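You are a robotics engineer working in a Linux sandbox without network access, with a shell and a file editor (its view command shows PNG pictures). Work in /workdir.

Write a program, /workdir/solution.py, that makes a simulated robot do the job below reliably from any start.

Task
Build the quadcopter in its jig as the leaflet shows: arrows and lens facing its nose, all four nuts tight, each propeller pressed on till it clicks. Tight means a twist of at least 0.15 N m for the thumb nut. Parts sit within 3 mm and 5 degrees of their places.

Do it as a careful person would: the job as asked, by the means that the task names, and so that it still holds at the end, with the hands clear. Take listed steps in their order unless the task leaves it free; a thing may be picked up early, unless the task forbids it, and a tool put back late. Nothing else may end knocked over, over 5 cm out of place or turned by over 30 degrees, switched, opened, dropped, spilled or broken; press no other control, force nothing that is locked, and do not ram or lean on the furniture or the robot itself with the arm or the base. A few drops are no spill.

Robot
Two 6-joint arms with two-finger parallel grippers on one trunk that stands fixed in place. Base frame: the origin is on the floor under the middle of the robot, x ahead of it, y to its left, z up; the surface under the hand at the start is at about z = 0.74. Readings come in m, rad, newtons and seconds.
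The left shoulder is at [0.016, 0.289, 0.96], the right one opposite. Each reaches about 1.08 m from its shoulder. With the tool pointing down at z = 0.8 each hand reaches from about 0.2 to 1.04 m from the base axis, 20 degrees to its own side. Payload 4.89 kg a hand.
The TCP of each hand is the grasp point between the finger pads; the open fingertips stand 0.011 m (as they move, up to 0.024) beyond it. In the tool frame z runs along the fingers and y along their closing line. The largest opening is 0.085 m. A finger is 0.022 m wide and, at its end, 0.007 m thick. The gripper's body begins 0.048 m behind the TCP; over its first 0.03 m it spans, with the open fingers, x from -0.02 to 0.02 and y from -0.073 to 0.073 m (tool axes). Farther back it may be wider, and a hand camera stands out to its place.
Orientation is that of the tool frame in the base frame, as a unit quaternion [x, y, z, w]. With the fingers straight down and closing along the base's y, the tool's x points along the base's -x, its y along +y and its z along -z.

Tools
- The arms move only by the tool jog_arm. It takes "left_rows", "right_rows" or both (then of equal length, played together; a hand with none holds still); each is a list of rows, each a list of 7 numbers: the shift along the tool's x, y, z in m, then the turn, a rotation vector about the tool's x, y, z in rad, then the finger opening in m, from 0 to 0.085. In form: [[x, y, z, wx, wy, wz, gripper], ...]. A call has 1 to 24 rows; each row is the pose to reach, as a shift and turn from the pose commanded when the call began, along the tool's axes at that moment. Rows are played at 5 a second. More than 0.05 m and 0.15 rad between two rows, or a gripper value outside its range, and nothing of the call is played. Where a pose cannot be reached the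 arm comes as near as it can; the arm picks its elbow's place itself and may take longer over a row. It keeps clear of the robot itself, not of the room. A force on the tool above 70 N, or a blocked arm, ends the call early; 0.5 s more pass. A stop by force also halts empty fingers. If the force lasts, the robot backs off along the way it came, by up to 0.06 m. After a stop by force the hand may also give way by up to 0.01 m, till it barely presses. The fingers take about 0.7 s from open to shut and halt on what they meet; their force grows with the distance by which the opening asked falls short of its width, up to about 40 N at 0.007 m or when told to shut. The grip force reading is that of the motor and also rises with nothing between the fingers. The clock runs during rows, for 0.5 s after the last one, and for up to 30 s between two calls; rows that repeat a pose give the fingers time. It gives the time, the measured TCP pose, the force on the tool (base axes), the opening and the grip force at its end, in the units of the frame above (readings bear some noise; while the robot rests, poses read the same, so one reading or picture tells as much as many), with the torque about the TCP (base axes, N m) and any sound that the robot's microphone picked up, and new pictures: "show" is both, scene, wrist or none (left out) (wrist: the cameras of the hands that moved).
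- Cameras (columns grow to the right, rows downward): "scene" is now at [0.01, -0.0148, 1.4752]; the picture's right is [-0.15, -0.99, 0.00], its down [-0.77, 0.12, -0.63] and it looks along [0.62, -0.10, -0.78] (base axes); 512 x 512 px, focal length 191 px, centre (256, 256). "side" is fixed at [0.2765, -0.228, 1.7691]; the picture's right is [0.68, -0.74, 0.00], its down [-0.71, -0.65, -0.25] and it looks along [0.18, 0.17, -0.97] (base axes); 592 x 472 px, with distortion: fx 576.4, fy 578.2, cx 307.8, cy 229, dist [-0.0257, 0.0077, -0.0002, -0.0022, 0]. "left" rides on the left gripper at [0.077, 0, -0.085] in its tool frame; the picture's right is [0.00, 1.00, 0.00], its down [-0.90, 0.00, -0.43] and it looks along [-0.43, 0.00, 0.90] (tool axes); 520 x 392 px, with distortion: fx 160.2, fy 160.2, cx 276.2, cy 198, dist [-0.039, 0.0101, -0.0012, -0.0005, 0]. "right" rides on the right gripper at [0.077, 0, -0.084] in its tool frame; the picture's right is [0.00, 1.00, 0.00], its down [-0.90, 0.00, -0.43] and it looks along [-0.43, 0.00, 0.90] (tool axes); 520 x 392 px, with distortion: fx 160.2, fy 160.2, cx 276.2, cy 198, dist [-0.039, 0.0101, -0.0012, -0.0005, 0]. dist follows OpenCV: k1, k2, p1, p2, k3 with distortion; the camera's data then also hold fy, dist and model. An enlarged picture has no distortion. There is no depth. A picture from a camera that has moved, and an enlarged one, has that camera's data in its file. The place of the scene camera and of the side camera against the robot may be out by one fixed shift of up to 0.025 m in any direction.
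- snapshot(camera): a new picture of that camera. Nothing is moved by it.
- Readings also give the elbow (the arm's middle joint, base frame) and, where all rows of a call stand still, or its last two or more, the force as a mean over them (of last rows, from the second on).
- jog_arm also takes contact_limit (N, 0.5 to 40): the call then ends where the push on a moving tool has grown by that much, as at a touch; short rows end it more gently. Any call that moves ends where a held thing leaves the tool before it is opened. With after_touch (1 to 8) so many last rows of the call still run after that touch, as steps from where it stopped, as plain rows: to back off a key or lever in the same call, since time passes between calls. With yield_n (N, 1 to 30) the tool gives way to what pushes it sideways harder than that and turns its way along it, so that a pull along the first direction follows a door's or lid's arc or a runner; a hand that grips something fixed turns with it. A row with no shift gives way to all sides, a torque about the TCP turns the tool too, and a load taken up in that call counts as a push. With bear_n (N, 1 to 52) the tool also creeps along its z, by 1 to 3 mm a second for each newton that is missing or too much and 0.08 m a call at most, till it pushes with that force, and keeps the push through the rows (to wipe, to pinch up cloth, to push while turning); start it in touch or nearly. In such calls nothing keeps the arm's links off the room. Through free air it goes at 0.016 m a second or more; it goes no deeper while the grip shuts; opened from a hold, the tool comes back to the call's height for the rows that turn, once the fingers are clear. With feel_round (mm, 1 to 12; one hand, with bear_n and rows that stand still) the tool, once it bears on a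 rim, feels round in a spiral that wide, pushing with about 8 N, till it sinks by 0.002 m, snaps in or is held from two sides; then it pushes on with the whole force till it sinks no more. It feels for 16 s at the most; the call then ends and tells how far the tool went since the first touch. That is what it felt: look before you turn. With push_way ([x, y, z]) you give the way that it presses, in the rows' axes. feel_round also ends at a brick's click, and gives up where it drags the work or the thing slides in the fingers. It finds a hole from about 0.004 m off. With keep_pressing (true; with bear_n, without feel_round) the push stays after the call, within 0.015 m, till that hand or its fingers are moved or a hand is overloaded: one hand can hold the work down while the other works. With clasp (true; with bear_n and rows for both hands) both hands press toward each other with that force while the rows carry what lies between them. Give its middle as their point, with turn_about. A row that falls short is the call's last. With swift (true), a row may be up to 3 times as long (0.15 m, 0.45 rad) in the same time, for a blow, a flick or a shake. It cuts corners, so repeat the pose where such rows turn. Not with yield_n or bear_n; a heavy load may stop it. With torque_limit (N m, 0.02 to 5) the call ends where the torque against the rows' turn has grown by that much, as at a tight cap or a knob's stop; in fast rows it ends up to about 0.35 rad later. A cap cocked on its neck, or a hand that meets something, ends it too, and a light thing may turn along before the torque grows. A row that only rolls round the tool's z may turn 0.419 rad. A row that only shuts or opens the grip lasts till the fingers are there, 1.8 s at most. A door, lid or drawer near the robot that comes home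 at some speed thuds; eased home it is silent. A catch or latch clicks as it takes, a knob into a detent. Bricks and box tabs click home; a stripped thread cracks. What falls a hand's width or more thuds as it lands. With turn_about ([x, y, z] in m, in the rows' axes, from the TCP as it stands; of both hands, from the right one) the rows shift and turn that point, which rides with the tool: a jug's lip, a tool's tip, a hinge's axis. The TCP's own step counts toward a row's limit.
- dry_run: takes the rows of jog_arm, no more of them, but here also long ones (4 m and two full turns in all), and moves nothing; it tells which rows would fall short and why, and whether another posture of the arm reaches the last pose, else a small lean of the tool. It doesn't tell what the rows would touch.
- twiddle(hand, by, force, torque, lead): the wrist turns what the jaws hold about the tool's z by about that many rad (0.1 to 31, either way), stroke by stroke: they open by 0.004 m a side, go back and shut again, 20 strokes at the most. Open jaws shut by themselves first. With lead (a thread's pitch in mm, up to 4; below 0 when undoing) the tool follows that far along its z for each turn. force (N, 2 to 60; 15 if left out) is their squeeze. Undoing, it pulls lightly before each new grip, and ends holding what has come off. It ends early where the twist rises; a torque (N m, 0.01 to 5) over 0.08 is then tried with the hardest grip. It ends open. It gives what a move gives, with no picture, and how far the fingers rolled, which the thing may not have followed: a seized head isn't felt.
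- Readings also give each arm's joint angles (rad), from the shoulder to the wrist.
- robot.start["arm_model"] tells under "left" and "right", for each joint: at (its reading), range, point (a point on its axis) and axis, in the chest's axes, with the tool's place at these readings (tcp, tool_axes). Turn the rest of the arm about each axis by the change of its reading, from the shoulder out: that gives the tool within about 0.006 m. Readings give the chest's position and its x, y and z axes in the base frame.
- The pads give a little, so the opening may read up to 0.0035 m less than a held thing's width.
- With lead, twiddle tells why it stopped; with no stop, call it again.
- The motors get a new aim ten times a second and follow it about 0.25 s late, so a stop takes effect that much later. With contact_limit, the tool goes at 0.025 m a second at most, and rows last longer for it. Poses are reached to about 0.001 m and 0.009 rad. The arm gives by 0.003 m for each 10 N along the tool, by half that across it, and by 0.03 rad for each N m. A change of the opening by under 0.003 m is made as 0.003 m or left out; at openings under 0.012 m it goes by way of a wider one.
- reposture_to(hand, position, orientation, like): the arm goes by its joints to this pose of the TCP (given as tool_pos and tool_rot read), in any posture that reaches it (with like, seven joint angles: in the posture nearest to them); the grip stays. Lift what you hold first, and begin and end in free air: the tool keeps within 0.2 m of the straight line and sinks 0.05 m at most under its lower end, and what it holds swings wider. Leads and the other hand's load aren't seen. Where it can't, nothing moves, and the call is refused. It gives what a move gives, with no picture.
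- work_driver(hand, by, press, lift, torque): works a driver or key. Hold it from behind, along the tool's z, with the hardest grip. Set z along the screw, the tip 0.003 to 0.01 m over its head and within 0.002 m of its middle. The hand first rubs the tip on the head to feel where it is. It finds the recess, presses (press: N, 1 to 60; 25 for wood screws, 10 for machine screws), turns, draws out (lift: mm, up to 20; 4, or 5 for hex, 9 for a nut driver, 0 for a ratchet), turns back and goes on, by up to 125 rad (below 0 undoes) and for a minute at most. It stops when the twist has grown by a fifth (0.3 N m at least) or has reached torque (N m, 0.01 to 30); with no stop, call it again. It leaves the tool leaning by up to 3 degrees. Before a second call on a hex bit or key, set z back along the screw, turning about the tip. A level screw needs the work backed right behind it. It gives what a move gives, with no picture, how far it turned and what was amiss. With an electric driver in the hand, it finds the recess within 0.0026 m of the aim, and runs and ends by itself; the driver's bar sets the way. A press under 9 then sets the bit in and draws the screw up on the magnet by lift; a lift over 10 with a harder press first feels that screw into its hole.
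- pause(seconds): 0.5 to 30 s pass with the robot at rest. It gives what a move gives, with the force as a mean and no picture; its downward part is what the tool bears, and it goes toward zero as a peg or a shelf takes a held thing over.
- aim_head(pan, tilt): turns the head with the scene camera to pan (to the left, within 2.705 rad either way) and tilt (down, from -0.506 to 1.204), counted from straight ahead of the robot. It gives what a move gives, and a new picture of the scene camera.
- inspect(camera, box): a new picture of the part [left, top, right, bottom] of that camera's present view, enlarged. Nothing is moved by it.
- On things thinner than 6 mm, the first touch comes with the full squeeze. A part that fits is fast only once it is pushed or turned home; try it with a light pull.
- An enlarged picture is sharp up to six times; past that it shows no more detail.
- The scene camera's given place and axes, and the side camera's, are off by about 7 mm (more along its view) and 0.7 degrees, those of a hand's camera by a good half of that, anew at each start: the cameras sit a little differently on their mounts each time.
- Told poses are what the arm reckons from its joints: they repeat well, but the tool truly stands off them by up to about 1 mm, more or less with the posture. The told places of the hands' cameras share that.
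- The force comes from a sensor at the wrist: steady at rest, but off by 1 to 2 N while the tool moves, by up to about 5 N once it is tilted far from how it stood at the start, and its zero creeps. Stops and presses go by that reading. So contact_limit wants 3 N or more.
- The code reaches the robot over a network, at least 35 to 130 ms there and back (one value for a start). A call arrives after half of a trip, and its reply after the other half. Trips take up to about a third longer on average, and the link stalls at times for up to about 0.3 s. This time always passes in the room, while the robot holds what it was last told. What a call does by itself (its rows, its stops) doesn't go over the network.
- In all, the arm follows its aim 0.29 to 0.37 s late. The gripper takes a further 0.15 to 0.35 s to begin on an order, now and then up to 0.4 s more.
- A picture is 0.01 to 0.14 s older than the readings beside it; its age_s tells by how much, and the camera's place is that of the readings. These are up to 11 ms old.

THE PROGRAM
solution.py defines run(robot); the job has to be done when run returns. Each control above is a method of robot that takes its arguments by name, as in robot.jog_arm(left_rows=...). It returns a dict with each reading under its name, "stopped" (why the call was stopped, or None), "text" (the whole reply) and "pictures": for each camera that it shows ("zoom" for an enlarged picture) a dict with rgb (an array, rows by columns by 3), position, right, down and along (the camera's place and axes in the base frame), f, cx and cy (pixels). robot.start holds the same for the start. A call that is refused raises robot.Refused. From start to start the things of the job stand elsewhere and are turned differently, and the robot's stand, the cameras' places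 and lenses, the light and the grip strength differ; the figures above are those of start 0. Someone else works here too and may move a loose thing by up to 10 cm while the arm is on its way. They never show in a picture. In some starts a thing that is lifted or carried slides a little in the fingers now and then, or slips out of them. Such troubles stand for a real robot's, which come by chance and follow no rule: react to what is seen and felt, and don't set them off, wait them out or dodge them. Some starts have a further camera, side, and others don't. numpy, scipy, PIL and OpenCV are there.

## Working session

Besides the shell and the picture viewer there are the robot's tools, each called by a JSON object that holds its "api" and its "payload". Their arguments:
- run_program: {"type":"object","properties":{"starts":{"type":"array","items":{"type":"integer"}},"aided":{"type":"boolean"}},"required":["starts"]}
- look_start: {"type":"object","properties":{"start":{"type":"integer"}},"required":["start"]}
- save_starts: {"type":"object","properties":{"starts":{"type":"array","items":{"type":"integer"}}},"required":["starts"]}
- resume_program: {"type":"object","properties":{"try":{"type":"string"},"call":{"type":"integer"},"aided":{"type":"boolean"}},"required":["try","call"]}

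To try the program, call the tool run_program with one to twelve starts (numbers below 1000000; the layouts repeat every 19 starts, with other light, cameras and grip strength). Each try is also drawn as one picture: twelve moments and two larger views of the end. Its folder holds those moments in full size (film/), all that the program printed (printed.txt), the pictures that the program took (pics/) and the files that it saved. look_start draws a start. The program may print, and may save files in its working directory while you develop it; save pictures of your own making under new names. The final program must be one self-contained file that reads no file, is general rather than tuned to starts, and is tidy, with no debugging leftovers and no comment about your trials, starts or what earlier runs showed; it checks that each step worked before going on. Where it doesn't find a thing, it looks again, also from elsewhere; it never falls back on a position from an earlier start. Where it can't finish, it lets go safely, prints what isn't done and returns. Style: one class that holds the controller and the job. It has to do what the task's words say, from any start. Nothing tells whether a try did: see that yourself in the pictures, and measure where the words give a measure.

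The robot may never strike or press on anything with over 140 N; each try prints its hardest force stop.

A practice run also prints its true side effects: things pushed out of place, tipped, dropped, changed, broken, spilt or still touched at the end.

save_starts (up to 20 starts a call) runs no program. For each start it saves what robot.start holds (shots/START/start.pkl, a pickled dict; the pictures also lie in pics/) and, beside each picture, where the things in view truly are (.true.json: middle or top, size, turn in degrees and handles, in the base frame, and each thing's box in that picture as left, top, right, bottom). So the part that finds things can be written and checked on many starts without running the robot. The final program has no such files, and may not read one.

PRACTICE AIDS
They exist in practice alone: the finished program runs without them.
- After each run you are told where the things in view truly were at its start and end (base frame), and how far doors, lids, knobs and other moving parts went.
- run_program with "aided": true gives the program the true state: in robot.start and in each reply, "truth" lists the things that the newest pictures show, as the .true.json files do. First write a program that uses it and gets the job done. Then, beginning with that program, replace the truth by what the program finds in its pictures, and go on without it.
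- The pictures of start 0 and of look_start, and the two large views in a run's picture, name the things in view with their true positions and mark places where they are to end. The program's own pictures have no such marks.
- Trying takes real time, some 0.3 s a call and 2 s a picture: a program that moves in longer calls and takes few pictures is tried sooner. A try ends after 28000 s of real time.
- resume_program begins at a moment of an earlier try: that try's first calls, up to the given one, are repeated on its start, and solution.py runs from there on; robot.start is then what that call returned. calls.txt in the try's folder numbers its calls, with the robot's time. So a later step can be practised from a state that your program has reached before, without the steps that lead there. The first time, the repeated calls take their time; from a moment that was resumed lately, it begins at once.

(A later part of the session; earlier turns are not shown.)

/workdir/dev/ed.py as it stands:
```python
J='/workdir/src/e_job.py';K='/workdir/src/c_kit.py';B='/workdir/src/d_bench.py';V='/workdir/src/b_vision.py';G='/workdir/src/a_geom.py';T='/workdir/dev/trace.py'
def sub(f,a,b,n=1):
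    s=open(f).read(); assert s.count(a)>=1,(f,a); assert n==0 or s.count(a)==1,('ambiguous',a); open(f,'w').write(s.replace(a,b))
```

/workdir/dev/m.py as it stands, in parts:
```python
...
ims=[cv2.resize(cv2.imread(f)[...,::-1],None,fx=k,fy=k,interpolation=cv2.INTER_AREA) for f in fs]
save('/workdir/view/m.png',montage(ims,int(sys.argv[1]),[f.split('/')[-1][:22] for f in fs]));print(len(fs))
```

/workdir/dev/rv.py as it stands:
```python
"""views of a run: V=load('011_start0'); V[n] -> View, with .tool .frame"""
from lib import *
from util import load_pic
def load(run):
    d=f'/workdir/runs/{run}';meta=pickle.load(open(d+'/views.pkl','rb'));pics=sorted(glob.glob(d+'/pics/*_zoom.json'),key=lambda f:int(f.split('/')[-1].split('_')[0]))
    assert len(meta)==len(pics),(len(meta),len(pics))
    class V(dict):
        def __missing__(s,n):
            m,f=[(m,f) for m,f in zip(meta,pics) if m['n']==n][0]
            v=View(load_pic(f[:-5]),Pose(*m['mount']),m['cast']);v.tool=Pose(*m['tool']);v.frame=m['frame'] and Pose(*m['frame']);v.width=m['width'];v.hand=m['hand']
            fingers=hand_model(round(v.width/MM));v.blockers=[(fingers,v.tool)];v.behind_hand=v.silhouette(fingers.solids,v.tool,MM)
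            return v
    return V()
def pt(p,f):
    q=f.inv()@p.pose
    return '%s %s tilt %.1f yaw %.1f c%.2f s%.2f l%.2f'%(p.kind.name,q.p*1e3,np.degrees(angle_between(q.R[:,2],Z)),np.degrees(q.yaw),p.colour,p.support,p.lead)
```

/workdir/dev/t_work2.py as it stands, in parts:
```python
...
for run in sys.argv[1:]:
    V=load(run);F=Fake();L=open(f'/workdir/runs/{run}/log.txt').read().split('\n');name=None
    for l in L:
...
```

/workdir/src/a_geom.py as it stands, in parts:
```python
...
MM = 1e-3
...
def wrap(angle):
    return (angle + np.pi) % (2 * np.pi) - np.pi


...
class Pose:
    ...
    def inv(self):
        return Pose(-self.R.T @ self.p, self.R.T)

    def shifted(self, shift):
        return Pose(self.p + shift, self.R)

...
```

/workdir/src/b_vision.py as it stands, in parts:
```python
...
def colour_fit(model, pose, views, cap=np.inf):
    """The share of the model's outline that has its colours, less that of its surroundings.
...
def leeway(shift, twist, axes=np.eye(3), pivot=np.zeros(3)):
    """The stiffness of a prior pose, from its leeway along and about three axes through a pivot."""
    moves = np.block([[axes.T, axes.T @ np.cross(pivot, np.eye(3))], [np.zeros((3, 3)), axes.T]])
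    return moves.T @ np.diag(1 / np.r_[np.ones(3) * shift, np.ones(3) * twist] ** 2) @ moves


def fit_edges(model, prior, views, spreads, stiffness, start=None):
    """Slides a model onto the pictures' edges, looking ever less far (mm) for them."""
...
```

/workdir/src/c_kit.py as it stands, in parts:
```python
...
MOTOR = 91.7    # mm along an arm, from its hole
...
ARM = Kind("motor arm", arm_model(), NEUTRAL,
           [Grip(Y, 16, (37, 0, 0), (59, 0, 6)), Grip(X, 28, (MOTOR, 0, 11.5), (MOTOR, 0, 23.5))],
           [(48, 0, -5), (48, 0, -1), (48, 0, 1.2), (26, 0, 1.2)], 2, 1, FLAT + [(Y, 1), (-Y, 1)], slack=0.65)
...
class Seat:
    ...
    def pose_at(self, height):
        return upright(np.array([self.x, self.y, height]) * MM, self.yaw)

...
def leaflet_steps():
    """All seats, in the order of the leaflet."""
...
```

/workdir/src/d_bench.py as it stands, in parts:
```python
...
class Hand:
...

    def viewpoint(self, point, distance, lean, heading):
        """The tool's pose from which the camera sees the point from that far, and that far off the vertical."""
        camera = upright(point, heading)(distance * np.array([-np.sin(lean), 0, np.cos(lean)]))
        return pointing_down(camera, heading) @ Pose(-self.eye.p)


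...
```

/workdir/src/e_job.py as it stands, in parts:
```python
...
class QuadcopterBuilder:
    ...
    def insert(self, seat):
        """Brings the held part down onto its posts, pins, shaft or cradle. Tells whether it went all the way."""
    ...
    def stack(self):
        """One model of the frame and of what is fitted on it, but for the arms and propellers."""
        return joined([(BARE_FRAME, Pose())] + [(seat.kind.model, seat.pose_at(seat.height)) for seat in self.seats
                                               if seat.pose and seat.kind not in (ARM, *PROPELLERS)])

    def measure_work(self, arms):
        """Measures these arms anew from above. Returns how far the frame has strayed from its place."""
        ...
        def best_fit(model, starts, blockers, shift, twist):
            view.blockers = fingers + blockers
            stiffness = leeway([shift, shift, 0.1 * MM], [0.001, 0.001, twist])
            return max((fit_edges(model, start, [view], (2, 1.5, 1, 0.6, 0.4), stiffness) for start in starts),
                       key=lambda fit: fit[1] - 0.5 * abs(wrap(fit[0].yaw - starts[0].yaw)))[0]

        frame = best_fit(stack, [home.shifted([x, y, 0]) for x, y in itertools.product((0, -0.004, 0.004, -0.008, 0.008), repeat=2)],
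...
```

```bash
cd /workdir/dev && cat > t_work3.py <<'E'
from rv import *
run=sys.argv[1];V=load(run);L=open(f'/workdir/runs/{run}/log.txt').read().split('\n')
class Fake(QuadcopterBuilder):
    def __init__(s): s.loose=[];s.seats=leaflet_steps()
F=Fake();name=None;out=[]
want=[int(a) for a in sys.argv[2:]]
for l in L:
    if ' == ' in l: name=l.split('== ')[1]
    if ' WORK ' in l and int(l.split()[1][1:]) in want:
        k=[s.name for s in F.seats].index(name)
        for i,s in enumerate(F.seats): s.pose=s.pose_at(s.height) if i<k else None
        v=V[int(l.split()[1][1:])];home=v.frame;stack=F.stack();fing=v.blockers
        v.blockers=fing+[(ARM.model,home@a.pose) for a in F.seats[:4] if a.pose]
        st=leeway([2*MM,2*MM,.1*MM],[.001,.001,.02]);res={}
        for x,y in itertools.product((0,-.004,.004,-.008,.008),repeat=2):
            p,s=fit_edges(stack,home.shifted([x,y,0]),[v],(2,1.5,1,.6,.4),st);q=home.inv()@p
            key=tuple(np.round(q.p[:2]*1e3/1.5))
            if key not in res or res[key][0]<s: res[key]=(s,q,p)
        print(l.split()[1],name,l[l.index('WORK')+7:])
        for s,q,p in sorted(res.values(),key=lambda r:-r[0])[:5]: print('    %.3f'%s,q.p*1e3,'%.1f'%np.degrees(q.yaw),'col %.2f'%colour_fit(stack,p,[v]))
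        out.append(cv2.cvtColor(v.rgb,cv2.COLOR_RGB2BGR) if v.rgb.dtype==np.uint8 else cv2.cvtColor((v.rgb*255).clip(0,255).astype(np.uint8),cv2.COLOR_RGB2BGR))
cv2.imwrite('/workdir/view/m.png',np.vstack([np.hstack(out[i:i+2]) for i in range(0,min(len(out),4)//2*2,2)]))
E
python t_work3.py 016_start114 245 373 506 516 572 412 469 2>&1 | cut -c1-150
```

```text
c245 speed controller [-6.7  3.3] [ 4.   0.1 -5.2  4.8]
    0.258 [-6.76  3.27  0.02] -0.1 col 0.48
    0.255 [0.81 2.86 0.01] -0.3 col 0.62
    0.254 [ 4.15  3.84 -0.  ] 0.9 col 0.62
    0.244 [-8.29  3.24  0.02] -0.6 col 0.44
    0.217 [-3.88  3.76  0.01] 1.0 col 0.53
c373 front left sleeve [ 0.5 -3.8] [-0.7 -0.3  0.   1.2]
    0.286 [ 0.46 -3.77  0.  ] -0.2 col 0.56
    0.286 [ 0.45 -3.71  0.01] -0.2 col 0.56
    0.248 [ 8.55 -3.94 -0.03] -0.1 col 0.25
    0.238 [-3.58 -3.86  0.  ] -0.1 col 0.41
    0.236 [-8.6  -3.61  0.01] -0.6 col 0.17
c412 front right sleeve [-0.4 -0. ] [-0.2  0.3 -0.6  0.9]
    0.316 [-0.41 -0.05  0.01] 0.1 col 0.49
    0.244 [-0.39  4.96  0.01] -0.3 col 0.15
    0.244 [-7.66 -0.18  0.01] 0.1 col 0.12
    0.238 [-9.52  0.43  0.02] -0.7 col 0.05
    0.234 [ 5.92 -0.16 -0.02] 0.1 col 0.25
c469 rear left sleeve [-0.1  0.2] [-0.4  0.6 -0.6  0.6]
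    0.272 [-0.05  0.17  0.  ] 0.3 col 0.47
    0.230 [-0.09  5.08  0.02] -0.2 col 0.07
    0.225 [ 0.19 -3.72 -0.01] -1.0 col 0.16
    0.222 [-4.05  0.22  0.  ] 0.2 col 0.22
    0.220 [-0.02 -9.12 -0.  ] -0.4 col -0.14
c506 top plate [9.  5.4] [-2.8  5.4 10.9 -4.7]
    0.232 [ 8.97  5.4  -0.  ] -0.2 col 0.01
    0.226 [-9.1   5.47  0.02] 0.3 col -0.02
    0.224 [-0.    5.39  0.02] -0.1 col 0.49
    0.212 [-3.88  5.45  0.01] 0.0 col 0.25
    0.210 [-6.5   5.55  0.01] -0.2 col 0.09
c516 top plate [-9.   5.3] [ 13.1 -10.9  -6.7   3.5]
    0.224 [-9.    5.36  0.02] 0.2 col -0.01
    0.223 [ 8.98  5.35 -0.  ] -0.3 col 0.01
    0.217 [0.16 5.22 0.02] -0.1 col 0.49
    0.216 [0.14 5.26 0.02] -0.1 col 0.49
    0.212 [-3.7   5.27  0.01] 0.1 col 0.26
c572 top plate [ 1.7 -3.2] [-6.3 -4.6 -0.9  0.6]
    0.287 [ 1.6  -3.15  0.02] -1.1 col 0.19
    0.224 [-7.13 -3.1   0.03] -0.9 col 0.02
    0.221 [-3.68 -3.16  0.03] -1.0 col 0.11
    0.217 [ 8.53 -3.52  0.  ] -0.7 col 0.01
    0.208 [ 1.88 -8.05  0.  ] 2.8 col -0.02
```

View /workdir/view/m.png

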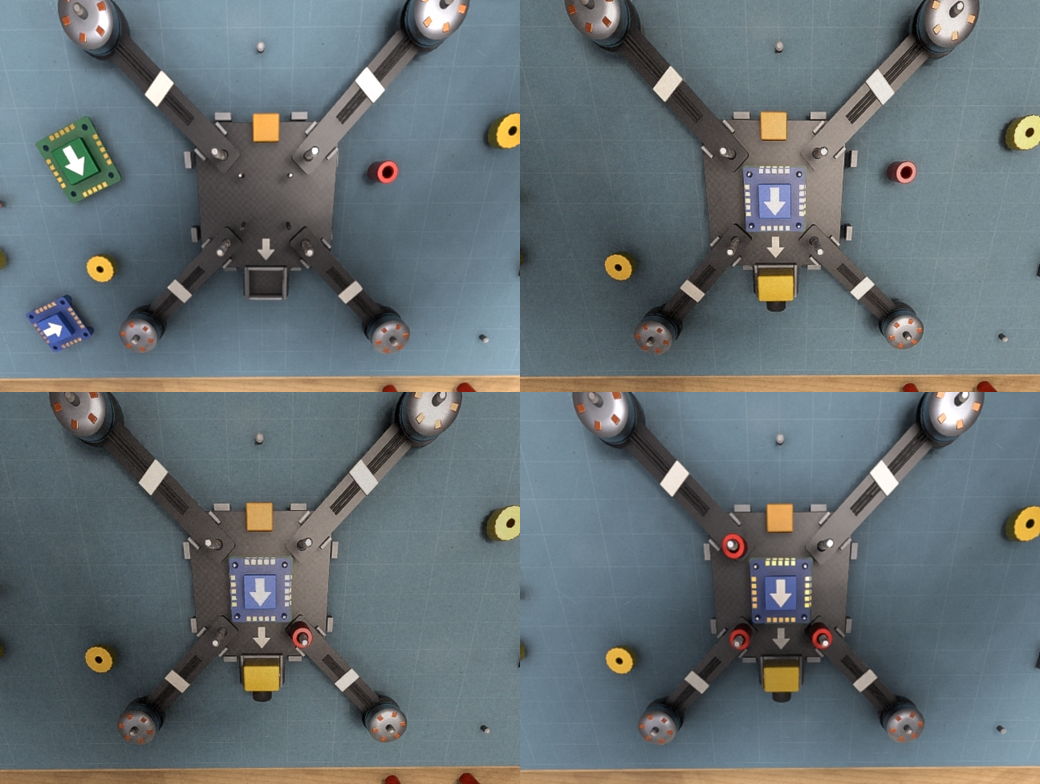

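```bash
cd /workdir && cp -r src old/src_016b 2>/dev/null; python - <<'E'
import sys; sys.path.insert(0,'dev')
from ed import *
sub(J,'''            return max((fit_edges(model, start, [view], (2, 1.5, 1, 0.6, 0.4), stiffness) for start in starts),
                       key=lambda fit: fit[1] - 0.5 * abs(wrap(fit[0].yaw - starts[0].yaw)))[0]
''','''            fits = dict(fit_edges(model, start, [view], (2, 1.5, 1, 0.6, 0.4), stiffness) for start in starts)
            return max(fits, key=lambda pose: fits[pose] + 0.25 * colour_fit(model, pose, [view])
                       - 0.5 * abs(wrap(pose.yaw - starts[0].yaw)))
''')
E
grep -n "class Pose" -A22 src/a_geom.py | head -40
cd dev && cat > t_work2.py <<'E'
from rv import *
import re
class Fake(QuadcopterBuilder):
    def __init__(s): s.loose=[];s.seats=leaflet_steps();s.hand=type('H',(),{'viewpoint':lambda *a:None})()
    def travel(s,*a,**k):pass
    def look(s,*a): return s.v
for run in sys.argv[1:]:
    V=load(run);F=Fake();L=open(f'/workdir/runs/{run}/log.txt').read().split('\n');name=None;n=0;T=0
    for l in L:
        if ' == ' in l: name=l.split('== ')[1]
        if ' WORK ' in l:
            k=[s.name for s in F.seats].index(name)+(l is [x for x in L if ' WORK ' in x][-1])
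            for i,s in enumerate(F.seats): s.pose=s.pose_at(s.height) if i<k else None
            F.v=V[int(l.split()[1][1:])];F.hand.frame=F.v.frame;t=time.time();arms=[a for a in F.seats[:4] if a.pose];st=F.measure_work(arms);T+=time.time()-t;n+=1
            new=np.r_[st[:2]*1e3,[1e3*a.pose_at(0).inv()(a.pose(X*MOTOR*MM))[1] for a in arms]]
            old=np.array([float(x) for x in re.findall(r'-?\d+\.\d*',l[l.index('WORK')+7:])])
            if len(old)!=len(new) or np.abs(old-new).max()>.5: print(run[4:],l.split()[1],k,new,'old',old)
    print(run,n,'%.1f s each'%(T/n))
E
(python t_work2.py 016_start114 016_start131 016_start125 > /tmp/a.txt 2>&1 & python t_work2.py 016_start115 016_start126 016_start117 > /tmp/b.txt 2>&1; wait); cat /tmp/a.txt /tmp/b.txt | cut -c1-170
```

```text
55:class Pose:
56-    """A rigid placement: position p and rotation matrix R."""
57-
58-    def __init__(self, p=(0, 0, 0), R=None):
59-        self.p = np.array(p, float)
60-        self.R = np.eye(3) if R is None else np.array(R, float)
61-
62-    def __matmul__(self, other):
63-        return Pose(self.p + self.R @ other.p, self.R @ other.R)
64-
65-    def __call__(self, points):
66-        return np.asarray(points, float) @ self.R.T + self.p
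67-
68-    def inv(self):
69-        return Pose(-self.R.T @ self.p, self.R.T)
70-
71-    def shifted(self, shift):
72-        return Pose(self.p + shift, self.R)
73-
74-    def backed(self, distance):
75-        """Drawn back along its own z."""
76-        return self.shifted(-distance * self.R[:, 2])
77-
start114 c245 4 [ 0.81  2.86  0.15  0.7  -0.59  0.3 ] old [-6.7  3.3  4.   0.1 -5.2  4.8]
start114 c255 4 [ 0.86  3.    0.29  0.71 -0.73  0.3 ] old [-7.1  3.2  5.1  0.1 -4.9  4.5]
start114 c506 11 [-0.    5.39  0.9   1.47 -1.59  0.24] old [ 9.   5.4 -2.8  5.4 10.9 -4.7]
start114 c516 11 [ 0.16  5.22  0.73  1.56 -1.54  0.11] old [ -9.    5.3  13.1 -10.9  -6.7   3.5]
start114 c526 11 [ 0.72  5.39  0.55  1.64 -1.41 -0.05] old [ -8.4   5.7   5.8 -10.6 -12.1  -1.1]
016_start114 33 3.4 s each
016_start131 30 3.6 s each
016_start125 28 3.8 s each
016_start115 29 3.6 s each
016_start126 28 3.7 s each
016_start117 26 3.5 s each
```

```bash
cd /workdir && grep -hE "twiddle|== .*nut" runs/016_start131/log.txt runs/016_start125/log.txt | cut -c1-330 | head -40
```

```text
 957.3 c600  == front left nut
1053.7 c623     # twiddle {'by': 31, 'force': 20, 'torque': 0.24, 'lead': 0.8} fingers rolled: 18.151|strokes: 7 tip z 47.8 F[0.8 0.1 1.2] w30.7 g0
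1114.0 c624     # twiddle {'by': 31, 'force': 20, 'torque': 0.24, 'lead': 0.8} fingers rolled: 12.566|strokes: 5 tip z 46.5 F[1.2 0.1 1.2] w30.4 g0
1150.0 c625     # twiddle {'by': 31, 'force': 20, 'torque': 0.24, 'lead': 0.8} fingers rolled: 3.142|strokes: 2|stopped: the grip shut on nothing tip z 48.8 F[1.2 0.5 1.4] w0.0 g24
1151.7 c627  == front left nut
1218.6 c648     # twiddle {'by': 31, 'force': 20, 'torque': 0.24, 'lead': 0.8} fingers rolled: 6.475|strokes: 5|stopped: the twist at the wrist rose to the torque asked for tip z 36.6 F[-0.1 -0.6 -0.4] w30.4 g0
1220.3 c650  == front right nut
1315.9 c672     # twiddle {'by': 31, 'force': 20, 'torque': 0.24, 'lead': 0.8} fingers rolled: 18.5|strokes: 7 tip z 44.9 F[ 0.1 -0.6  0. ] w30.4 g0
1377.8 c673     # twiddle {'by': 31, 'force': 20, 'torque': 0.24, 'lead': 0.8} fingers rolled: 15.708|strokes: 6 tip z 43.3 F[-0.4 -0.8 -0.2] w29.5 g0
1423.0 c674     # twiddle {'by': 31, 'force': 20, 'torque': 0.24, 'lead': 0.8} fingers rolled: 6.737|strokes: 5|stopped: the twist at the wrist rose to the torque asked for tip z 43.0 F[-0.1 -0.8 -0.2] w29.5 g0
1424.8 c676  == rear right nut
1521.0 c699     # twiddle {'by': 31, 'force': 20, 'torque': 0.24, 'lead': 0.8} fingers rolled: 18.85|strokes: 7 tip z 42.7 F[-0.3 -0.5 -0.6] w30.7 g0
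1583.1 c700     # twiddle {'by': 31, 'force': 20, 'torque': 0.24, 'lead': 0.8} fingers rolled: 15.708|strokes: 6 tip z 41.1 F[-0.5 -1.3 -0.3] w30.7 g0
1617.8 c701     # twiddle {'by': 31, 'force': 20, 'torque': 0.24, 'lead': 0.8} fingers rolled: 3.491|strokes: 4|stopped: the twist at the wrist rose to the torque asked for tip z 41.6 F[-0.7 -0.8 -0.1] w30.7 g0
1619.6 c703  == rear left nut
1662.4 c727  == rear left nut
1759.0 c750     # twiddle {'by': 31, 'force': 20, 'torque': 0.24, 'lead': 0.8} fingers rolled: 17.628|strokes: 7 tip z 40.7 F[ 2.2 -0.4  0.4] w30.7 g0
1821.6 c751     # twiddle {'by': 31, 'force': 20, 'torque': 0.24, 'lead': 0.8} fingers rolled: 15.708|strokes: 6 tip z 38.0 F[ 1.8 -0.5  0.1] w30.7 g0
1859.4 c752     # twiddle {'by': 31, 'force': 20, 'torque': 0.24, 'lead': 0.8} fingers rolled: 4.695|strokes: 4|stopped: the twist at the wrist rose to the torque asked for tip z 37.9 F[ 1.5 -0.6 -0.2] w30.4 g0
 710.6 c476  == front left nut
 806.5 c502     # twiddle {'by': 31, 'force': 20, 'torque': 0.24, 'lead': 0.8} fingers rolled: 18.326|strokes: 7 tip z 40.9 F[ 0.2  0.  -0.2] w30.8 g0
 868.9 c503     # twiddle {'by': 31, 'force': 20, 'torque': 0.24, 'lead': 0.8} fingers rolled: 15.708|strokes: 6 tip z 40.5 F[ 0.  -0.1  1. ] w29.6 g0
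 903.8 c504     # twiddle {'by': 31, 'force': 20, 'torque': 0.24, 'lead': 0.8} fingers rolled: 3.979|strokes: 4|stopped: the twist at the wrist rose to the torque asked for tip z 40.8 F[0.4 0.  0.1] w30.4 g0
 905.4 c506  == front right nut
1000.5 c529     # twiddle {'by': 31, 'force': 20, 'torque': 0.24, 'lead': 0.8} fingers rolled: 17.802|strokes: 7 tip z 41.0 F[0.5 0.  0.5] w30.8 g0
1062.0 c530     # twiddle {'by': 31, 'force': 20, 'torque': 0.24, 'lead': 0.8} fingers rolled: 15.708|strokes: 6 tip z 40.2 F[0.  0.5 0.4] w29.6 g0
1098.5 c531     # twiddle {'by': 31, 'force': 20, 'torque': 0.24, 'lead': 0.8} fingers rolled: 4.625|strokes: 4|stopped: the twist at the wrist rose to the torque asked for tip z 40.6 F[-0.5  0.7  0.1] w30.4 g0
1100.1 c533  == rear right nut
1152.2 c565  == rear right nut
1254.8 c591     # twiddle {'by': 31, 'force': 20, 'torque': 0.24, 'lead': 0.8} fingers rolled: 17.977|strokes: 7 tip z 40.4 F[-0.7  0.3  0.4] w29.6 g0
1315.7 c592     # twiddle {'by': 31, 'force': 20, 'torque': 0.24, 'lead': 0.8} fingers rolled: 15.708|strokes: 6 tip z 37.9 F[0.2 0.5 0.5] w29.6 g0
1350.0 c593     # twiddle {'by': 31, 'force': 20, 'torque': 0.24, 'lead': 0.8} fingers rolled: 3.979|strokes: 4|stopped: the twist at the wrist rose to the torque asked for tip z 38.1 F[ 0.2 -0.2  0.5] w29.2 g0
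1351.6 c595  == rear left nut
1384.6 c614  == rear left nut
1433.1 c640  == rear left nut
1531.3 c664     # twiddle {'by': 31, 'force': 20, 'torque': 0.24, 'lead': 0.8} fingers rolled: 18.85|strokes: 7 tip z 41.0 F[1.  0.4 0.4] w30.8 g0
1592.9 c665     # twiddle {'by': 31, 'force': 20, 'torque': 0.24, 'lead': 0.8} fingers rolled: 15.708|strokes: 6 tip z 39.8 F[0.6 0.5 0.6] w29.6 g0
1626.8 c666     # twiddle {'by': 31, 'force': 20, 'torque': 0.24, 'lead': 0.8} fingers rolled: 3.63|strokes: 4|stopped: the twist at the wrist rose to the torque asked for tip z 40.1 F[1.  0.1 0.6] w30.4 g0
```

```bash
cd /workdir && cat dev/trace.py | head -120
```

```text
# ================================================================ development trace
import time as _time, pickle as _pickle, traceback as _tb
np.set_printoptions(linewidth=200, precision=1, suppress=True)
class _T:
    log = None; B = None; n = 0; views = []; depth = 0
def _say(*a):
    t = _T.B.readings['time_s'] if _T.B else 0
    print('%6.1f c%-4d %s' % (t, _T.n, ' ' * _T.depth + ' '.join(str(x) for x in a)), file=_T.log, flush=True)
def _pp(pose):
    f = _T.B.hand.frame or Pose(); q = f.inv() @ pose
    return '[%.1f %.1f %.1f] tilt %.1f yaw %.1f' % (*(q.p * 1e3), np.degrees(angle_between(q.R[:, 2], Z)), np.degrees(q.yaw))
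def _pt(p): return '%s %s c%.2f s%.2f l%.2f' % (p.kind.name, _pp(p.pose), p.colour, p.support, p.lead) if p else 'None'
def _pl(p):
    if not p: return 'None'
    g = p.grasp
    return 'cost %.1f %s w%.0f open %.0f tilt %.0f head %.2f tip %s -> %s tilt %.0f head %.2f' % (p.cost, 'fit' if p.fits else 'MAT', p.grip.width, p.opening * 1e3,
        np.degrees(angle_between(p.pick.R[:, 2], -Z)), _T.B.hand.heading(p.pick), g(Z * reach(p.grip.width) * MM) * 1e3, _pp(p.target), np.degrees(angle_between((p.target @ g).R[:, 2], -Z)), _T.B.hand.heading(p.target @ g))
def _shot(view, items, tag):
    im = (255 * (view.rgb / 255.) ** .8).astype(np.uint8).copy()
    for model, pose in items:
        for p in np.clip(view.pixels(pose(model.points[model.visible(pose.inv()(view.camera.p))])), -999, 999):
            cv2.circle(im, (int(round(p[0] * 16)), int(round(p[1] * 16))), 12, (255, 0, 255), -1, cv2.LINE_AA, 4)
    cv2.imwrite('s%04d_%s.jpg' % (view.n, tag.replace(' ', '_')), im[::-1, ::-1, ::-1], [1, 85])
def _wrap(name, after=None, before=None):
    f = getattr(QuadcopterBuilder, name)
    def g(s, *a, **k):
        if before: before(s, *a, **k)
        try: r = f(s, *a, **k)
        except Setback as e:
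            if not getattr(e, 'said', 0): _say('!! SETBACK in', name, ':', e); e.said = 1
            raise
        if after: after(s, r, *a, **k)
        return r
    setattr(QuadcopterBuilder, name, g)
def _state(s):
    h = s.hand.name; r = s.readings
    return 'F%s w%.1f g%.0f' % (np.array(r[h + '_force']), s.width * 1e3, r[h + '_gripper_force'])
def _call(s, r, control, **k):
    _T.n += 1
    extra = [l for l in r['text'].split('\n') if l and not l.startswith(('left_', 'right_', 'time', 'chest', 'head', 'truth', 'every row')) and 'joints allow a turn' not in l]
    extra = [l.replace('the force on the tool changed by as much as was asked; the commanded pose now lies on the row\'s line, as far along as the tool got', 'touch') for l in extra]
    opts = {a: b for a, b in k.items() if not a.endswith('rows') and a != 'hand'}
    if control != 'inspect' and (extra or 'bear_n' in k):
        f = s.hand.frame or Pose()
        _say('   #', control, opts, '|'.join(extra)[:330], 'tip z %.1f' % ((s.tool.p[2] - f.p[2]) * 1e3 - reach(s.width * 1e3)), _state(s))
def _look(s, v, *a):
    v.n = _T.n; _T.last = v
    _T.views.append(dict(n=_T.n, hand=s.hand.name, tool=(s.tool.p, s.tool.R), width=s.width, mount=(s.hand.mount.p, s.hand.mount.R), cast=s.hand.cast,
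                         frame=s.hand.frame and (s.hand.frame.p, s.hand.frame.R)))
def _reloc(s, r, part, views):
    _say('  reloc', len(views), _pt(_T.found)); _shot(views[-1], [(part.kind.model, part.pose)], 'loc ' + part.kind.name)
def _load(s, ok, lifted=True):
    L = s.hand.load; v = _T.last; d = _T.held.step_to(L.held)
    _say('  inhand' if lifted else '  gripped', 'd', d[:3] * 1e3, np.degrees(d[3:]), 'own c%.2f s%.2f' % (colour_fit(L.part.kind.model, s.tool @ L.held, [v]),
         fit_edges(L.part.kind.model, s.tool @ L.held, [v], (.4,), leeway(1e-5, 1e-5))[1]), '' if lifted else _state(s))
    _shot(v, [(L.part.kind.model, s.tool @ L.held)], ('held ' if lifted else 'grip ') + L.part.kind.name)
def _exam(s, ok, seat, p, share):
    if share < 1 or ok: _say('  examine', 'OK' if ok else 'DOUBT', _pt(p), 'd', (p.pose.p - (s.hand.frame @ seat.pose_at(seat.height)).p) * 1e3)
    if share < 1: _shot(_T.last, [(p.kind.model, p.pose)], 'seat ' + p.kind.name)
def _shaft(s, r, seat):
    arm = seat.carrier.pose; d = np.r_[seat.x, seat.y, 0] * MM - arm(X * MOTOR * MM)
    _say('  shaft', '%.1f %.1f' % (seat.x, seat.y), 'moved', d[:2] * 1e3); _shot(_T.last, [(ARM.model, s.hand.frame @ arm.shifted(d * [1, 1, 0]))], 'shaft')
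_locate = locate
def locate(*a, **k):
    _T.found = _locate(*a, **k); return _T.found
def _ident(s, p, place, kinds):
    _say('  identify', (place - s.hand.frame.p) * 1e3, _pt(p) if p else 'no: ' + _pt(_T.found))
    _shot(_T.last, [((p or _T.found).kind.model, (p or _T.found).pose)], 'id' if p else 'idno')
def _map(s, *a):
    pal = np.array([(90,140,170),(200,170,120),(128,128,128),(255,0,0),(255,128,0),(255,255,0),(128,255,0),(0,120,40),(0,0,255),(255,255,255),(0,0,0),(190,190,190),(255,0,255)], np.uint8)
    im = pal[s.bench.colours]; im[~s.bench.seen] = 0; im[Obstacles(s.bench, s.things()).maps[..., 0] > s.bench.mat_level + .003] //= 2
    cv2.imwrite('map%04d.png' % _T.n, im[100:850, 100:1200][::-1, ::-1, ::-1])
    _say('parts:', ' '.join(f"{k.name.split()[-1][:3]}:{sum(p.kind is k for p in s.loose)}" for k in dict.fromkeys(x.kind for x in s.seats)))
_wrap('call', _call); _wrap('look', _look)
_wrap('calibrate', lambda s, r, g: _say('calibrated', s.hand.name, 'mount', s.hand.mount.p * 1e3, 'frame', s.hand.frame.p * 1e3, np.degrees(rotvec(s.hand.frame.R))))
_wrap('set_up', _map); _wrap('survey', _map, lambda s: _say('SURVEY')); _wrap('identify', _ident)
_wrap('advance', None, lambda s, seat: _say('==', seat.name))
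_wrap('choose', lambda s, p, seat: _say('  chose', s.hand_for(p).name, _pt(p)))
_wrap('plan', lambda s, p, *a: _say('  plan', _pl(p)))
def _relocfail(s, part, views): _T.rv = views
_wrap('relocate', _reloc, _relocfail)
_wrap('measure_load', _load, lambda s, **k: setattr(_T, 'held', s.hand.load.held))
_wrap('settle', lambda s, r, goal: _say('  settle miss', s.tool.step_to(goal)[:3] * 1e3))
_wrap('lower', lambda s, h, seat: _say('  lowered to %.1f (rest %.1f)' % (h, seat.rest), _state(s)))
_wrap('measure_shaft', _shaft)
def _work(s, strayed, arms):
    sw = [1e3 * a.pose_at(0).inv()(a.pose(X * MOTOR * MM))[1] for a in arms]
    _say('  WORK', s.hand.name[0], strayed[:2] * 1e3, np.array(sw))
    if max(np.abs([*sw, *strayed * 1e3])) > 1.5 or all(x.pose for x in s.seats): _shot(_T.last, [(s.stack(), s.hand.frame.shifted(strayed))] + [(ARM.model, s.hand.frame @ a.pose) for a in arms], 'work')
_wrap('measure_work', _work); _wrap('pinch', lambda s, r, *a: _say('  PINCH')); _wrap('push_frame', lambda s, r, *a: _say('  PUSH')); _wrap('handiest')
_wrap('accept', _exam); _wrap('set_down', lambda s, r, t: _say('  set down', _pt(s.loose[-1])))
def _rec(s):
    _say('RECOVER; last located', _pt(_T.found)); _shot(_T.last, [(_T.found.kind.model, _T.found.pose)], 'fail')
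_wrap('recover', None, _rec)
for _n in ('play', 'approach', 'carry', 'grip', 'fasten', 'insert', 'make_room', 'stand_to_see', 'put_aside', 'rise'): _wrap(_n)
def run(robot):
    _T.log = open('log.txt', 'w'); t0 = _time.time()
    _T.B = B = QuadcopterBuilder(robot)
    if 'TWEAK' in globals(): TWEAK(B)
    try: B.build()
    except BaseException:
        _say(_tb.format_exc()); print(_tb.format_exc()[-600:])
    finally:
        _say('END real %.0f s' % (_time.time() - t0)); _pickle.dump(_T.views, open('views.pkl', 'wb')); _T.log.close()
```

```bash
cd /workdir && awk '/== front left nut/{c++} c==1' runs/016_start131/log.txt | head -22 | cut -c1-220; grep -n "NUT = \|def nut_model" -A12 src/c_kit.py | head -50
```

```text
 957.3 c600  == front left nut
 959.2 c602    WORK r [ 0.4 -0.1] [ 0.4 -0.2  0.2  0.5]
 959.2 c602    chose right thumb nut [66.2 -182.0 -13.6] tilt 0.1 yaw 0.4 c0.95 s0.50 l0.23
 965.6 c605    reloc 1 thumb nut [67.4 -180.8 -14.1] tilt 0.1 yaw 0.4 c0.89 s0.86 l0.33
 965.6 c607    plan cost 0.4 fit w19 open 28 tilt 0 head 0.52 tip [0. 0. 4.] -> [27.0 27.0 34.0] tilt 0.0 yaw -0.0 tilt 0 head 0.52
 968.7 c609    reloc 2 thumb nut [67.5 -180.9 -13.4] tilt 0.1 yaw 0.4 c0.94 s0.76 l0.21
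 968.7 c610    plan cost 0.4 fit w19 open 28 tilt 0 head 0.52 tip [0. 0. 4.] -> [27.0 27.0 34.0] tilt 0.0 yaw -0.0 tilt 0 head 0.52
 977.2 c614    settle miss [0.  0.1 0.4]
 980.2 c617    gripped d [-0.2  0.2  0. ] [0.  0.  0.6] own c0.94 s0.79 F[0.9 0.  0.8] w19.9 g23
 984.8 c620    inhand d [-0.4 -0.4  0.2] [0.1 0.  0.3] own c0.88 s0.82 
 986.3 c621    settle miss [ 0.5  0.1 -0.4]
 988.7 c622     # jog_arm {'contact_limit': 7} stopped in row 8 (right hand): touch tip z 42.9 F[ 0.5 -0.5 -1.7] w19.9 g22
 988.7 c622    lowered to 39.3 (rest 38.2) F[ 0.5 -0.5 -1.7] w19.9 g22
1053.7 c623     # twiddle {'by': 31, 'force': 20, 'torque': 0.24, 'lead': 0.8} fingers rolled: 18.151|strokes: 7 tip z 47.8 F[0.8 0.1 1.2] w30.7 g0
1114.0 c624     # twiddle {'by': 31, 'force': 20, 'torque': 0.24, 'lead': 0.8} fingers rolled: 12.566|strokes: 5 tip z 46.5 F[1.2 0.1 1.2] w30.4 g0
1150.0 c625     # twiddle {'by': 31, 'force': 20, 'torque': 0.24, 'lead': 0.8} fingers rolled: 3.142|strokes: 2|stopped: the grip shut on nothing tip z 48.8 F[1.2 0.5 1.4] w0.0 g24
1151.7 c627    examine DOUBT thumb nut [26.7 27.4 34.0] tilt 0.1 yaw 0.7 c0.78 s0.78 l0.21 d [-0.3  0.4  0. ]
72:def nut_model():
73-    return Model([Solid(circle(9.6), 4, 14, "brass"), Solid(circle(6.4), 0, 4, "brass", edges="sb"),
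74-                  Solid(circle(2.75), 14, 14, "hole"), Solid(circle(2.75), 0, 0, "hole", place=OVERTURNED)])
75-
76-
77-def propeller_model(paint, sense):
78-    root = [(7, -4.3), (15, -7.1), (23, -8.6), (32, -7.1), (44, -4.4), (44, 8.1), (32, 8.2), (15, 6.8), (7, 4.3)]
79-    end = [(44, -4.2), (72, -2.4), (75.5, 0.8), (72, 4.6), (58, 7), (44, 8.1)]
80-    pitched = Pose([0, 0, 3.3 * MM], turn(X * 0.315 * sense))
81-    return Model([Solid(circle(7.5), 0, 12, paint, edges="s"),
82-                  Solid(circle(7.5), 12, 16, paint, top=circle(6.1), edges="ts"),
83-                  Solid(circle(2.5), 0, 0, "hole", place=OVERTURNED)]
84-                 + [Solid(np.array(piece)[::sense] * [1, sense], -0.15, 0.15, paint, place=upright(yaw=yaw) @ pitched,
--
181:NUT = Kind("thumb nut", nut_model(), (YELLOW, WHITE), [Grip(Y, 19.4, (0, 0, 4.5), (0, 0, 13.5)), Grip(Z, 14, (-4, -4, 7), (4, 4, 7))],
182-           [(0, 0, 4)], 24, 0, FLAT + [(X, 1), (-X, 1)], turns_about(9, X * np.pi))
183-GREEN_PROPELLER = propeller("green propeller", "lime", LIME, -1)
184-ORANGE_PROPELLER = propeller("orange propeller", "orange", ORANGE, 1)
185-PROPELLERS = (GREEN_PROPELLER, ORANGE_PROPELLER)
186-RACKED, RACK_HEIGHT = (ARM, PLATE, *PROPELLERS), 8.5 * MM
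187-
188-
189-@dataclass(eq=False)
190-class Seat:
191-    """A place in the quadcopter. Heights are in mm above the frame's top."""
192-    name: str
193-    kind: Kind
```

```bash
cd /workdir && cat src/c_kit.py
```

```text
# ---------------------------------------------------------------- the kit

CORNERS = [(1, 1), (1, -1), (-1, -1), (-1, 1)]
OVERTURNED = Pose(R=turn(X * np.pi))
MAT_SIZE, MAT_THICKNESS, MAT_BELOW_FRAME = np.array([0.306, 0.696]), 14 * MM, 13.5 * MM
MOTOR = 91.7    # mm along an arm, from its hole


def frame_model():
    solids = [Solid(oblong(91.9, 91.9, corner=3), -3, 0, "grey", edges="t"),
              Solid(arrow(25.4, 32.9, 40.7, 5, 13.3), 0, 0, "white"),
              Solid(oblong(14.7, 15.7, -42, corner=0.8), 0, 7.6, "amber", edges="t"),
              Solid(oblong(22.2, 30, 55.05), 0, 8, "grey", edges="t"),
              Solid(oblong(18.6, 26.4, 55.05), 8, 8, "grey")]
    for quarter in (upright(yaw=yaw) for yaw in around(4)):
        solids += [Solid(circle(2.5, 27, 27, 16), 0, 42.3, "steel", place=quarter, edges="s"),
                   Solid(circle(1.5, 27, 27, 16), 43.3, 43.3, "steel", place=quarter),
                   Solid(circle(1.5, 15.25, 15.25, 12), 0, 21, "steel", place=quarter, edges="s")]
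    return Model(solids, 1.5)


def jig_model():
    """The rests for the motors, and the stops that hold the frame."""
    return Model([Solid(outline, -13.5, top, "grey", place=upright(yaw=yaw), edges="t") for yaw in around(4)
                  for outline, top in ((circle(11, 91.95, 91.95), -0.2), (oblong(3.8, 9.9, 48.4, 24), -0.6),
                                       (oblong(3.8, 9.9, 48.4, -24), -0.6))], 1.5)


def arm_model():
    return Model([Solid(oblong(88, 16, 36, corner=1.5), 0, 6, "grey", edges="tb"),
                  Solid(circle(3.1, sides=16), 6, 6, "hole"),
                  Solid(circle(15, MOTOR), 0, 6, "grey", edges="sb"),
                  Solid(circle(12, MOTOR), 6, 11.3, "steel", edges=""),
                  Solid(circle(14, MOTOR), 11.3, 23.6, "steel"),
                  Solid(circle(14, MOTOR), 23.6, 25.6, "steel", top=circle(11.9, MOTOR), edges=""),
                  Solid(circle(2.5, MOTOR, 0, 16), 25.6, 32, "steel", edges="sb"),
                  Solid(circle(1.5, MOTOR, 0, 12), 33, 33, "steel"),
                  Solid(oblong(9, 16.3, 49.8), 0, 7.8, "white", edges="t")], 1.5)


def board_model(width, block, height, paint):
    k = block / 22
    solids = [Solid(oblong(width, width, corner=2.5), 7.1, 8.7, paint),
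              Solid(oblong(block - 0.4, block - 0.4, corner=0.5), 8.7, height, paint, edges="t"),
              Solid(arrow(-8.95 * k, -0.1, 8.95 * k, 5.85 * k, 15.3 * k), height, height, "white")]
    for sx, sy in CORNERS:
        solids += [Solid(circle(1.9, 15.25 * sx, 15.25 * sy, 12), 8.7, 8.7, "hole"),
                   Solid(circle(3.2, 15.25 * sx, 15.25 * sy, 12), 0, 7.1, "leg", edges="sb")]
    return Model(solids)


def camera_model():
    forward = Pose([0, 0, 17 * MM], turn(Y * np.pi / 2))
    return Model([Solid(oblong(17.6, 23.6, corner=1.4), 0.35, 25.65, "yellow"),
                  Solid(circle(7), 8.9, 17.9, "lens", top=circle(6.5), place=forward)])


def sleeve_model():
    return Model([Solid(circle(6.5), 0.2, 24.8, "red"), Solid(circle(2.9), 24.8, 24.8, "hole"),
                  Solid(circle(2.9), -0.2, -0.2, "hole", place=OVERTURNED)])


def plate_model():
    return Model([Solid(oblong(72, 72, corner=6), 0, 3.1, "grey", edges="t"),
                  Solid(oblong(17.85, 17.85, corner=1), 3.1, 11, "cream", edges="tb"),
                  Solid(oblong(12.9, 12.9), 11, 11, "cream"),
                  Solid(oblong(72, 72, corner=6), 0, 0, "grey", place=OVERTURNED)]
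                 + [Solid(circle(2.9, 27 * sx, 27 * sy, 16), z, z, "hole", place=side)
                    for sx, sy in CORNERS for z, side in ((3.1, Pose()), (0, OVERTURNED))])


def nut_model():
    return Model([Solid(circle(9.6), 4, 14, "brass"), Solid(circle(6.4), 0, 4, "brass", edges="sb"),
                  Solid(circle(2.75), 14, 14, "hole"), Solid(circle(2.75), 0, 0, "hole", place=OVERTURNED)])


def propeller_model(paint, sense):
    root = [(7, -4.3), (15, -7.1), (23, -8.6), (32, -7.1), (44, -4.4), (44, 8.1), (32, 8.2), (15, 6.8), (7, 4.3)]
    end = [(44, -4.2), (72, -2.4), (75.5, 0.8), (72, 4.6), (58, 7), (44, 8.1)]
    pitched = Pose([0, 0, 3.3 * MM], turn(X * 0.315 * sense))
    return Model([Solid(circle(7.5), 0, 12, paint, edges="s"),
                  Solid(circle(7.5), 12, 16, paint, top=circle(6.1), edges="ts"),
                  Solid(circle(2.5), 0, 0, "hole", place=OVERTURNED)]
                 + [Solid(np.array(piece)[::sense] * [1, sense], -0.15, 0.15, paint, place=upright(yaw=yaw) @ pitched,
                          edges="tb") for yaw in around(2) for piece in (root, end)], 2)


@dataclass
class Grip:
    """Two opposite faces that the pads can take: in mm, in the part's frame."""
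    axis: np.ndarray
    width: float
    low: tuple
    high: tuple

    @property
    def patch(self):
        """Points midway between the faces, spread over the box from low to high."""
        return np.unique(list(itertools.product(*np.linspace(self.low, self.high, 9).T)), axis=0) * MM


@dataclass(eq=False)
class Kind:
    """A sort of part and how it is handled."""
    name: str
    model: Model
    colours: tuple      # by which it is first spotted
    grips: list         # the first serves for fitting it
    tips: list          # where the fingertips may stand for fitting, best first (mm)
    headings: int       # how many ways round the hand may hold it for fitting
    symmetry: int       # how many ways round it may sit; 0 for any
    rests: list         # the sides that it may have up, each with the turns left to do from there
    guises: list = ()   # moves after which it looks much the same
    slack: float = 0.0  # the tilt from which it falls upright when it is let go

    def resting_side(self, pose):
        """The side that is nearest to being up in that pose, and the turns left to do from there."""
        if not self.symmetry and abs(pose.R[2, 2]) < 0.7:
            return unit(pose.R[2] * [1, 1, 0]), 1
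        return max(self.rests, key=lambda rest: pose.R[2] @ rest[0])

    def turn_between(self, a, b):
        """The angle between two poses, as far as it shows on such a part."""
        if self.symmetry:
            return min(np.linalg.norm(a.step_to(b @ upright(yaw=yaw))[3:]) for yaw in around(self.symmetry))
        angle = angle_between(a.R[:, 2], b.R[:, 2])
        return min(angle, np.pi - angle) if self is SLEEVE else angle

    @cached_property
    def first_turns(self):
        """Orientations from which a search starts: each way of resting, and a spread of others."""
        yaws = around(24 if self.model.radius < 0.04 else 48)
        resting = [turn(Z * yaw) @ turn(swing(up, Z)) for up, _ in self.rests for yaw in yaws]
        return np.concatenate([resting, Rotation.random(500, 0).as_matrix()])

    @cached_property
    def area(self):
        """The area of its outline, as seen from somewhere above."""
        skin = self.model.skin
        return skin.area * np.mean(np.sum(np.maximum(skin.directions @ skin.normals.T, 0) * skin.shows, 1)[:12])


def turns_about(height, *vectors):
    return [Pose().turned(vector, Z * height * MM) for vector in vectors]


def square_grips(width, z0, z1):
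    half = width / 2
    return [Grip(Y, width, (-half, 0, z0), (half, 0, z1)), Grip(X, width, (0, -half, z0), (0, half, z1))]


def board(name, width, block, height, paint, colour):
    return Kind(name, board_model(width, block, height, paint), (colour,),
                square_grips(block, 9, height) + square_grips(width, 7.9, 7.9), [(0, 0, 9.5), (0, 0, 11)], 4, 1,
                FLAT, turns_about(0, *np.outer(around(4)[1:], Z)), 1.36)


def propeller(name, paint, colour, sense):
    return Kind(name, propeller_model(paint, sense), (colour,),
                [Grip(Y, 15, (0, 0, 0), (0, 0, 12)), Grip(Z, 16, (-4, -4, 8), (4, 4, 8))], [(0, 0, 1.5)], 2, 2,
                FLAT, turns_about(3.3, X * np.pi), 1.3)


FLAT = [(Z, 0), (-Z, 2)]
BARE_FRAME = frame_model()
FRAME = Kind("frame in its jig", joined([(BARE_FRAME, Pose()), (jig_model(), Pose())]), NEUTRAL, [], [], 0, 1, FLAT[:1])
ARM = Kind("motor arm", arm_model(), NEUTRAL,
           [Grip(Y, 16, (37, 0, 0), (59, 0, 6)), Grip(X, 28, (MOTOR, 0, 11.5), (MOTOR, 0, 23.5))],
           [(48, 0, -5), (48, 0, -1), (48, 0, 1.2), (26, 0, 1.2)], 2, 1, FLAT + [(Y, 1), (-Y, 1)], slack=0.65)
ESC = board("speed controller", 41, 22, 15, "green", GREEN)
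CONTROLLER = board("flight controller", 38, 20, 17, "blue", BLUE)
CAMERA = Kind("camera", camera_model(), (YELLOW,),
              [Grip(Y, 24, (-8, 0, 1), (8, 0, 25)), Grip(X, 27, (4.5, -5, 12), (4.5, 5, 22)),
               Grip(Z, 26, (-8, -11, 13), (8, 11, 13))],
              [(0, 0, 12)], 2, 1, FLAT + [(X, 1), (-X, 1), (Y, 1), (-Y, 1), (turn(-Y * 0.85) @ Z, 1)],
              [a @ b for a in turns_about(13, 0 * Z, Z * np.pi) for b in turns_about(13, *np.outer(around(4), X))][1:])
SLEEVE = Kind("sleeve", sleeve_model(), (RED,), [Grip(Y, 13, (0, 0, 1), (0, 0, 24)), Grip(Z, 25, (-4, -4, 12.5), (4, 4, 12.5))],
              [(0, 0, 14), (0, 0, 17)], 24, 0, [(Z, 0), (-Z, 0), (X, 1), (-X, 1)])
PLATE = Kind("top plate", plate_model(), NEUTRAL, square_grips(18, 3.5, 11) + square_grips(72, 1.5, 1.5),
             [(0, 0, 3.9), (0, 0, 5.5)], 4, 4, FLAT, slack=1.36)
NUT = Kind("thumb nut", nut_model(), (YELLOW, WHITE), [Grip(Y, 19.4, (0, 0, 4.5), (0, 0, 13.5)), Grip(Z, 14, (-4, -4, 7), (4, 4, 7))],
           [(0, 0, 4)], 24, 0, FLAT + [(X, 1), (-X, 1)], turns_about(9, X * np.pi))
GREEN_PROPELLER = propeller("green propeller", "lime", LIME, -1)
ORANGE_PROPELLER = propeller("orange propeller", "orange", ORANGE, 1)
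PROPELLERS = (GREEN_PROPELLER, ORANGE_PROPELLER)
RACKED, RACK_HEIGHT = (ARM, PLATE, *PROPELLERS), 8.5 * MM


@dataclass(eq=False)
class Seat:
    """A place in the quadcopter. Heights are in mm above the frame's top."""
    name: str
    kind: Kind
    x: float
    y: float
    height: float       # of the part when it is home
    entry: float        # where it meets its post, pin or cradle
    rest: float         # where it comes to rest before it is screwed or pressed home
    yaw: float = 0.0
    carrier: "Seat" = None
    fast: bool = False  # whether its nut has come tight, or its propeller has clicked
    pose: Pose = None   # as measured once the part is there, from the frame

    @property
    def inside(self):
        """The height under which the part has found its way in."""
        return max(self.entry - 6, (self.entry + self.rest) / 2)

    def pose_at(self, height):
        return upright(np.array([self.x, self.y, height]) * MM, self.yaw)

    def carries(self, pose):
        """Whether a nut or propeller in that pose is on its post or shaft."""
        x, y, height = pose.p / MM
        return (self.rest > self.height and np.hypot(x - self.x, y - self.y) < 3
                and self.height - 4 < height < self.entry - 1 and pose.R[2, 2] > 0.98)

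    def holds(self, pose, share=1.0):
        """Whether a part in that pose is home and fast, within a share of the leeway allowed."""
        if self.rest > self.height and not self.fast:
            return False
        if self.carrier:
            return self.carries(pose)
        home, centre = self.pose_at(self.height), self.kind.model.centre
        return (np.linalg.norm(pose(centre) - home(centre)) < share * 2.6 * MM
                and self.kind.turn_between(pose, home) < share * np.radians(4.5))


def leaflet_steps():
    """All seats, in the order of the leaflet."""
    names = ["front left", "front right", "rear right", "rear left"]
    posts = [(name, 27 * sx, 27 * sy, np.arctan2(sy, sx)) for name, (sx, sy) in zip(names, CORNERS)]
    arms = [Seat(f"{name} arm", ARM, x, y, 0, 43.3, 0, yaw) for name, x, y, yaw in posts]
    return (arms
            + [Seat("speed controller", ESC, 0, 0, 0, 23, 0), Seat("flight controller", CONTROLLER, 0, 0, 8.7, 23, 8.7),
               Seat("camera", CAMERA, 55, 0, 0, 8, 0)]
            + [Seat(f"{name} sleeve", SLEEVE, x, y, 6, 43.3, 6) for name, x, y, _ in posts]
            + [Seat("top plate", PLATE, 0, 0, 31, 43.3, 31)]
            + [Seat(f"{name} nut", NUT, x, y, 34, 43.3, 38.2) for name, x, y, _ in posts]
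            + [Seat(f"{name} propeller", kind, 91.85 * np.sign(x), 91.85 * np.sign(y), 25.6, 33, 30.6, yaw, arm)
               for (name, x, y, yaw), kind, arm in zip(posts, PROPELLERS * 2, arms)])


@dataclass(eq=False)
class Part:
    kind: Kind
    pose: Pose
    colour: float = 1.0     # how well the pictures' colours
    support: float = 1.0    # and edges agree with it
    lead: float = 1.0       # by how much it beats the best other orientation
    tries: int = 0

    @property
    def merit(self):
        return self.colour + self.support

    @property
    def likely(self):
        return bool(self.colour > 0.42 and self.support > 0.15 and self.merit > 0.8)

    @property
    def middle(self):
        return self.pose(self.kind.model.centre)

    def overlaps(self, other):
        return np.linalg.norm(self.middle - other.middle) < max(0.011, 0.35 * self.kind.model.radius * (self.kind is other.kind))


def locate(kind, views, guess, ground, floors, known=()):
    """The part of that kind, above the ground, that best explains the pictures round a guess of its middle.

    It is sought resting at each height in floors (None: at any height), and in the known poses.
    """
    model, stereo, found = kind.model, len(views) > 1, []

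    def refine(starts):
        colours = [colour_fit(model, pose, views) for pose in starts]
        least = max(colours + [colour for _, colour, _, _ in found]) - 0.35
        for pose in (pose for pose, colour in zip(starts, colours) if colour > least):
            up, turns_left = kind.resting_side(pose)
            level = pose.turned(swing(pose.R @ up, Z), pose(model.centre))
            for start, twist, bonus in [(pose, 0.08, 0), (level, [0.002, 0.002, 0.05], 0.15 if stereo or turns_left else 0.27)]:
                if angle_between(start.R @ up, pose.R @ up) < 0.45:
                    fitted, support = fit_edges(model, start, views, (1.5, 1, 0.6, 0.4),
                                                leeway([2 * MM, 2 * MM, 2 * MM if stereo else 0.5 * MM], twist))
                    colour = colour_fit(model, fitted, views)
                    sunk = np.clip((ground - fitted(model.corners)[:, 2].min()) / MM - 2, 0, 4)
                    found.append((colour + support + bonus - 0.15 * sunk, colour, support, fitted))
        return max(found, key=lambda entry: entry[0])

    pose = refine([*known, *(pose for floor in floors for pose in
                             search_poses(model, views, guess, kind.first_turns, floor, axial=not kind.symmetry))])[3]
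    score, colour, support, pose = refine([pose @ guise for guise in kind.guises])
    rivals = [rival for rival, _, _, other in found if kind.turn_between(pose, other) > 0.6]
    if kind is SLEEVE and pose.R[2, 2] < 0:
        pose = pose.turned(pose.R[:, 0] * np.pi, pose(model.centre))
    if not kind.symmetry:
        pose = Pose(pose.p, turn(swing(Z, pose.R[:, 2])))
    return Part(kind, pose, colour, support, lead=score - max(rivals, default=0))
```

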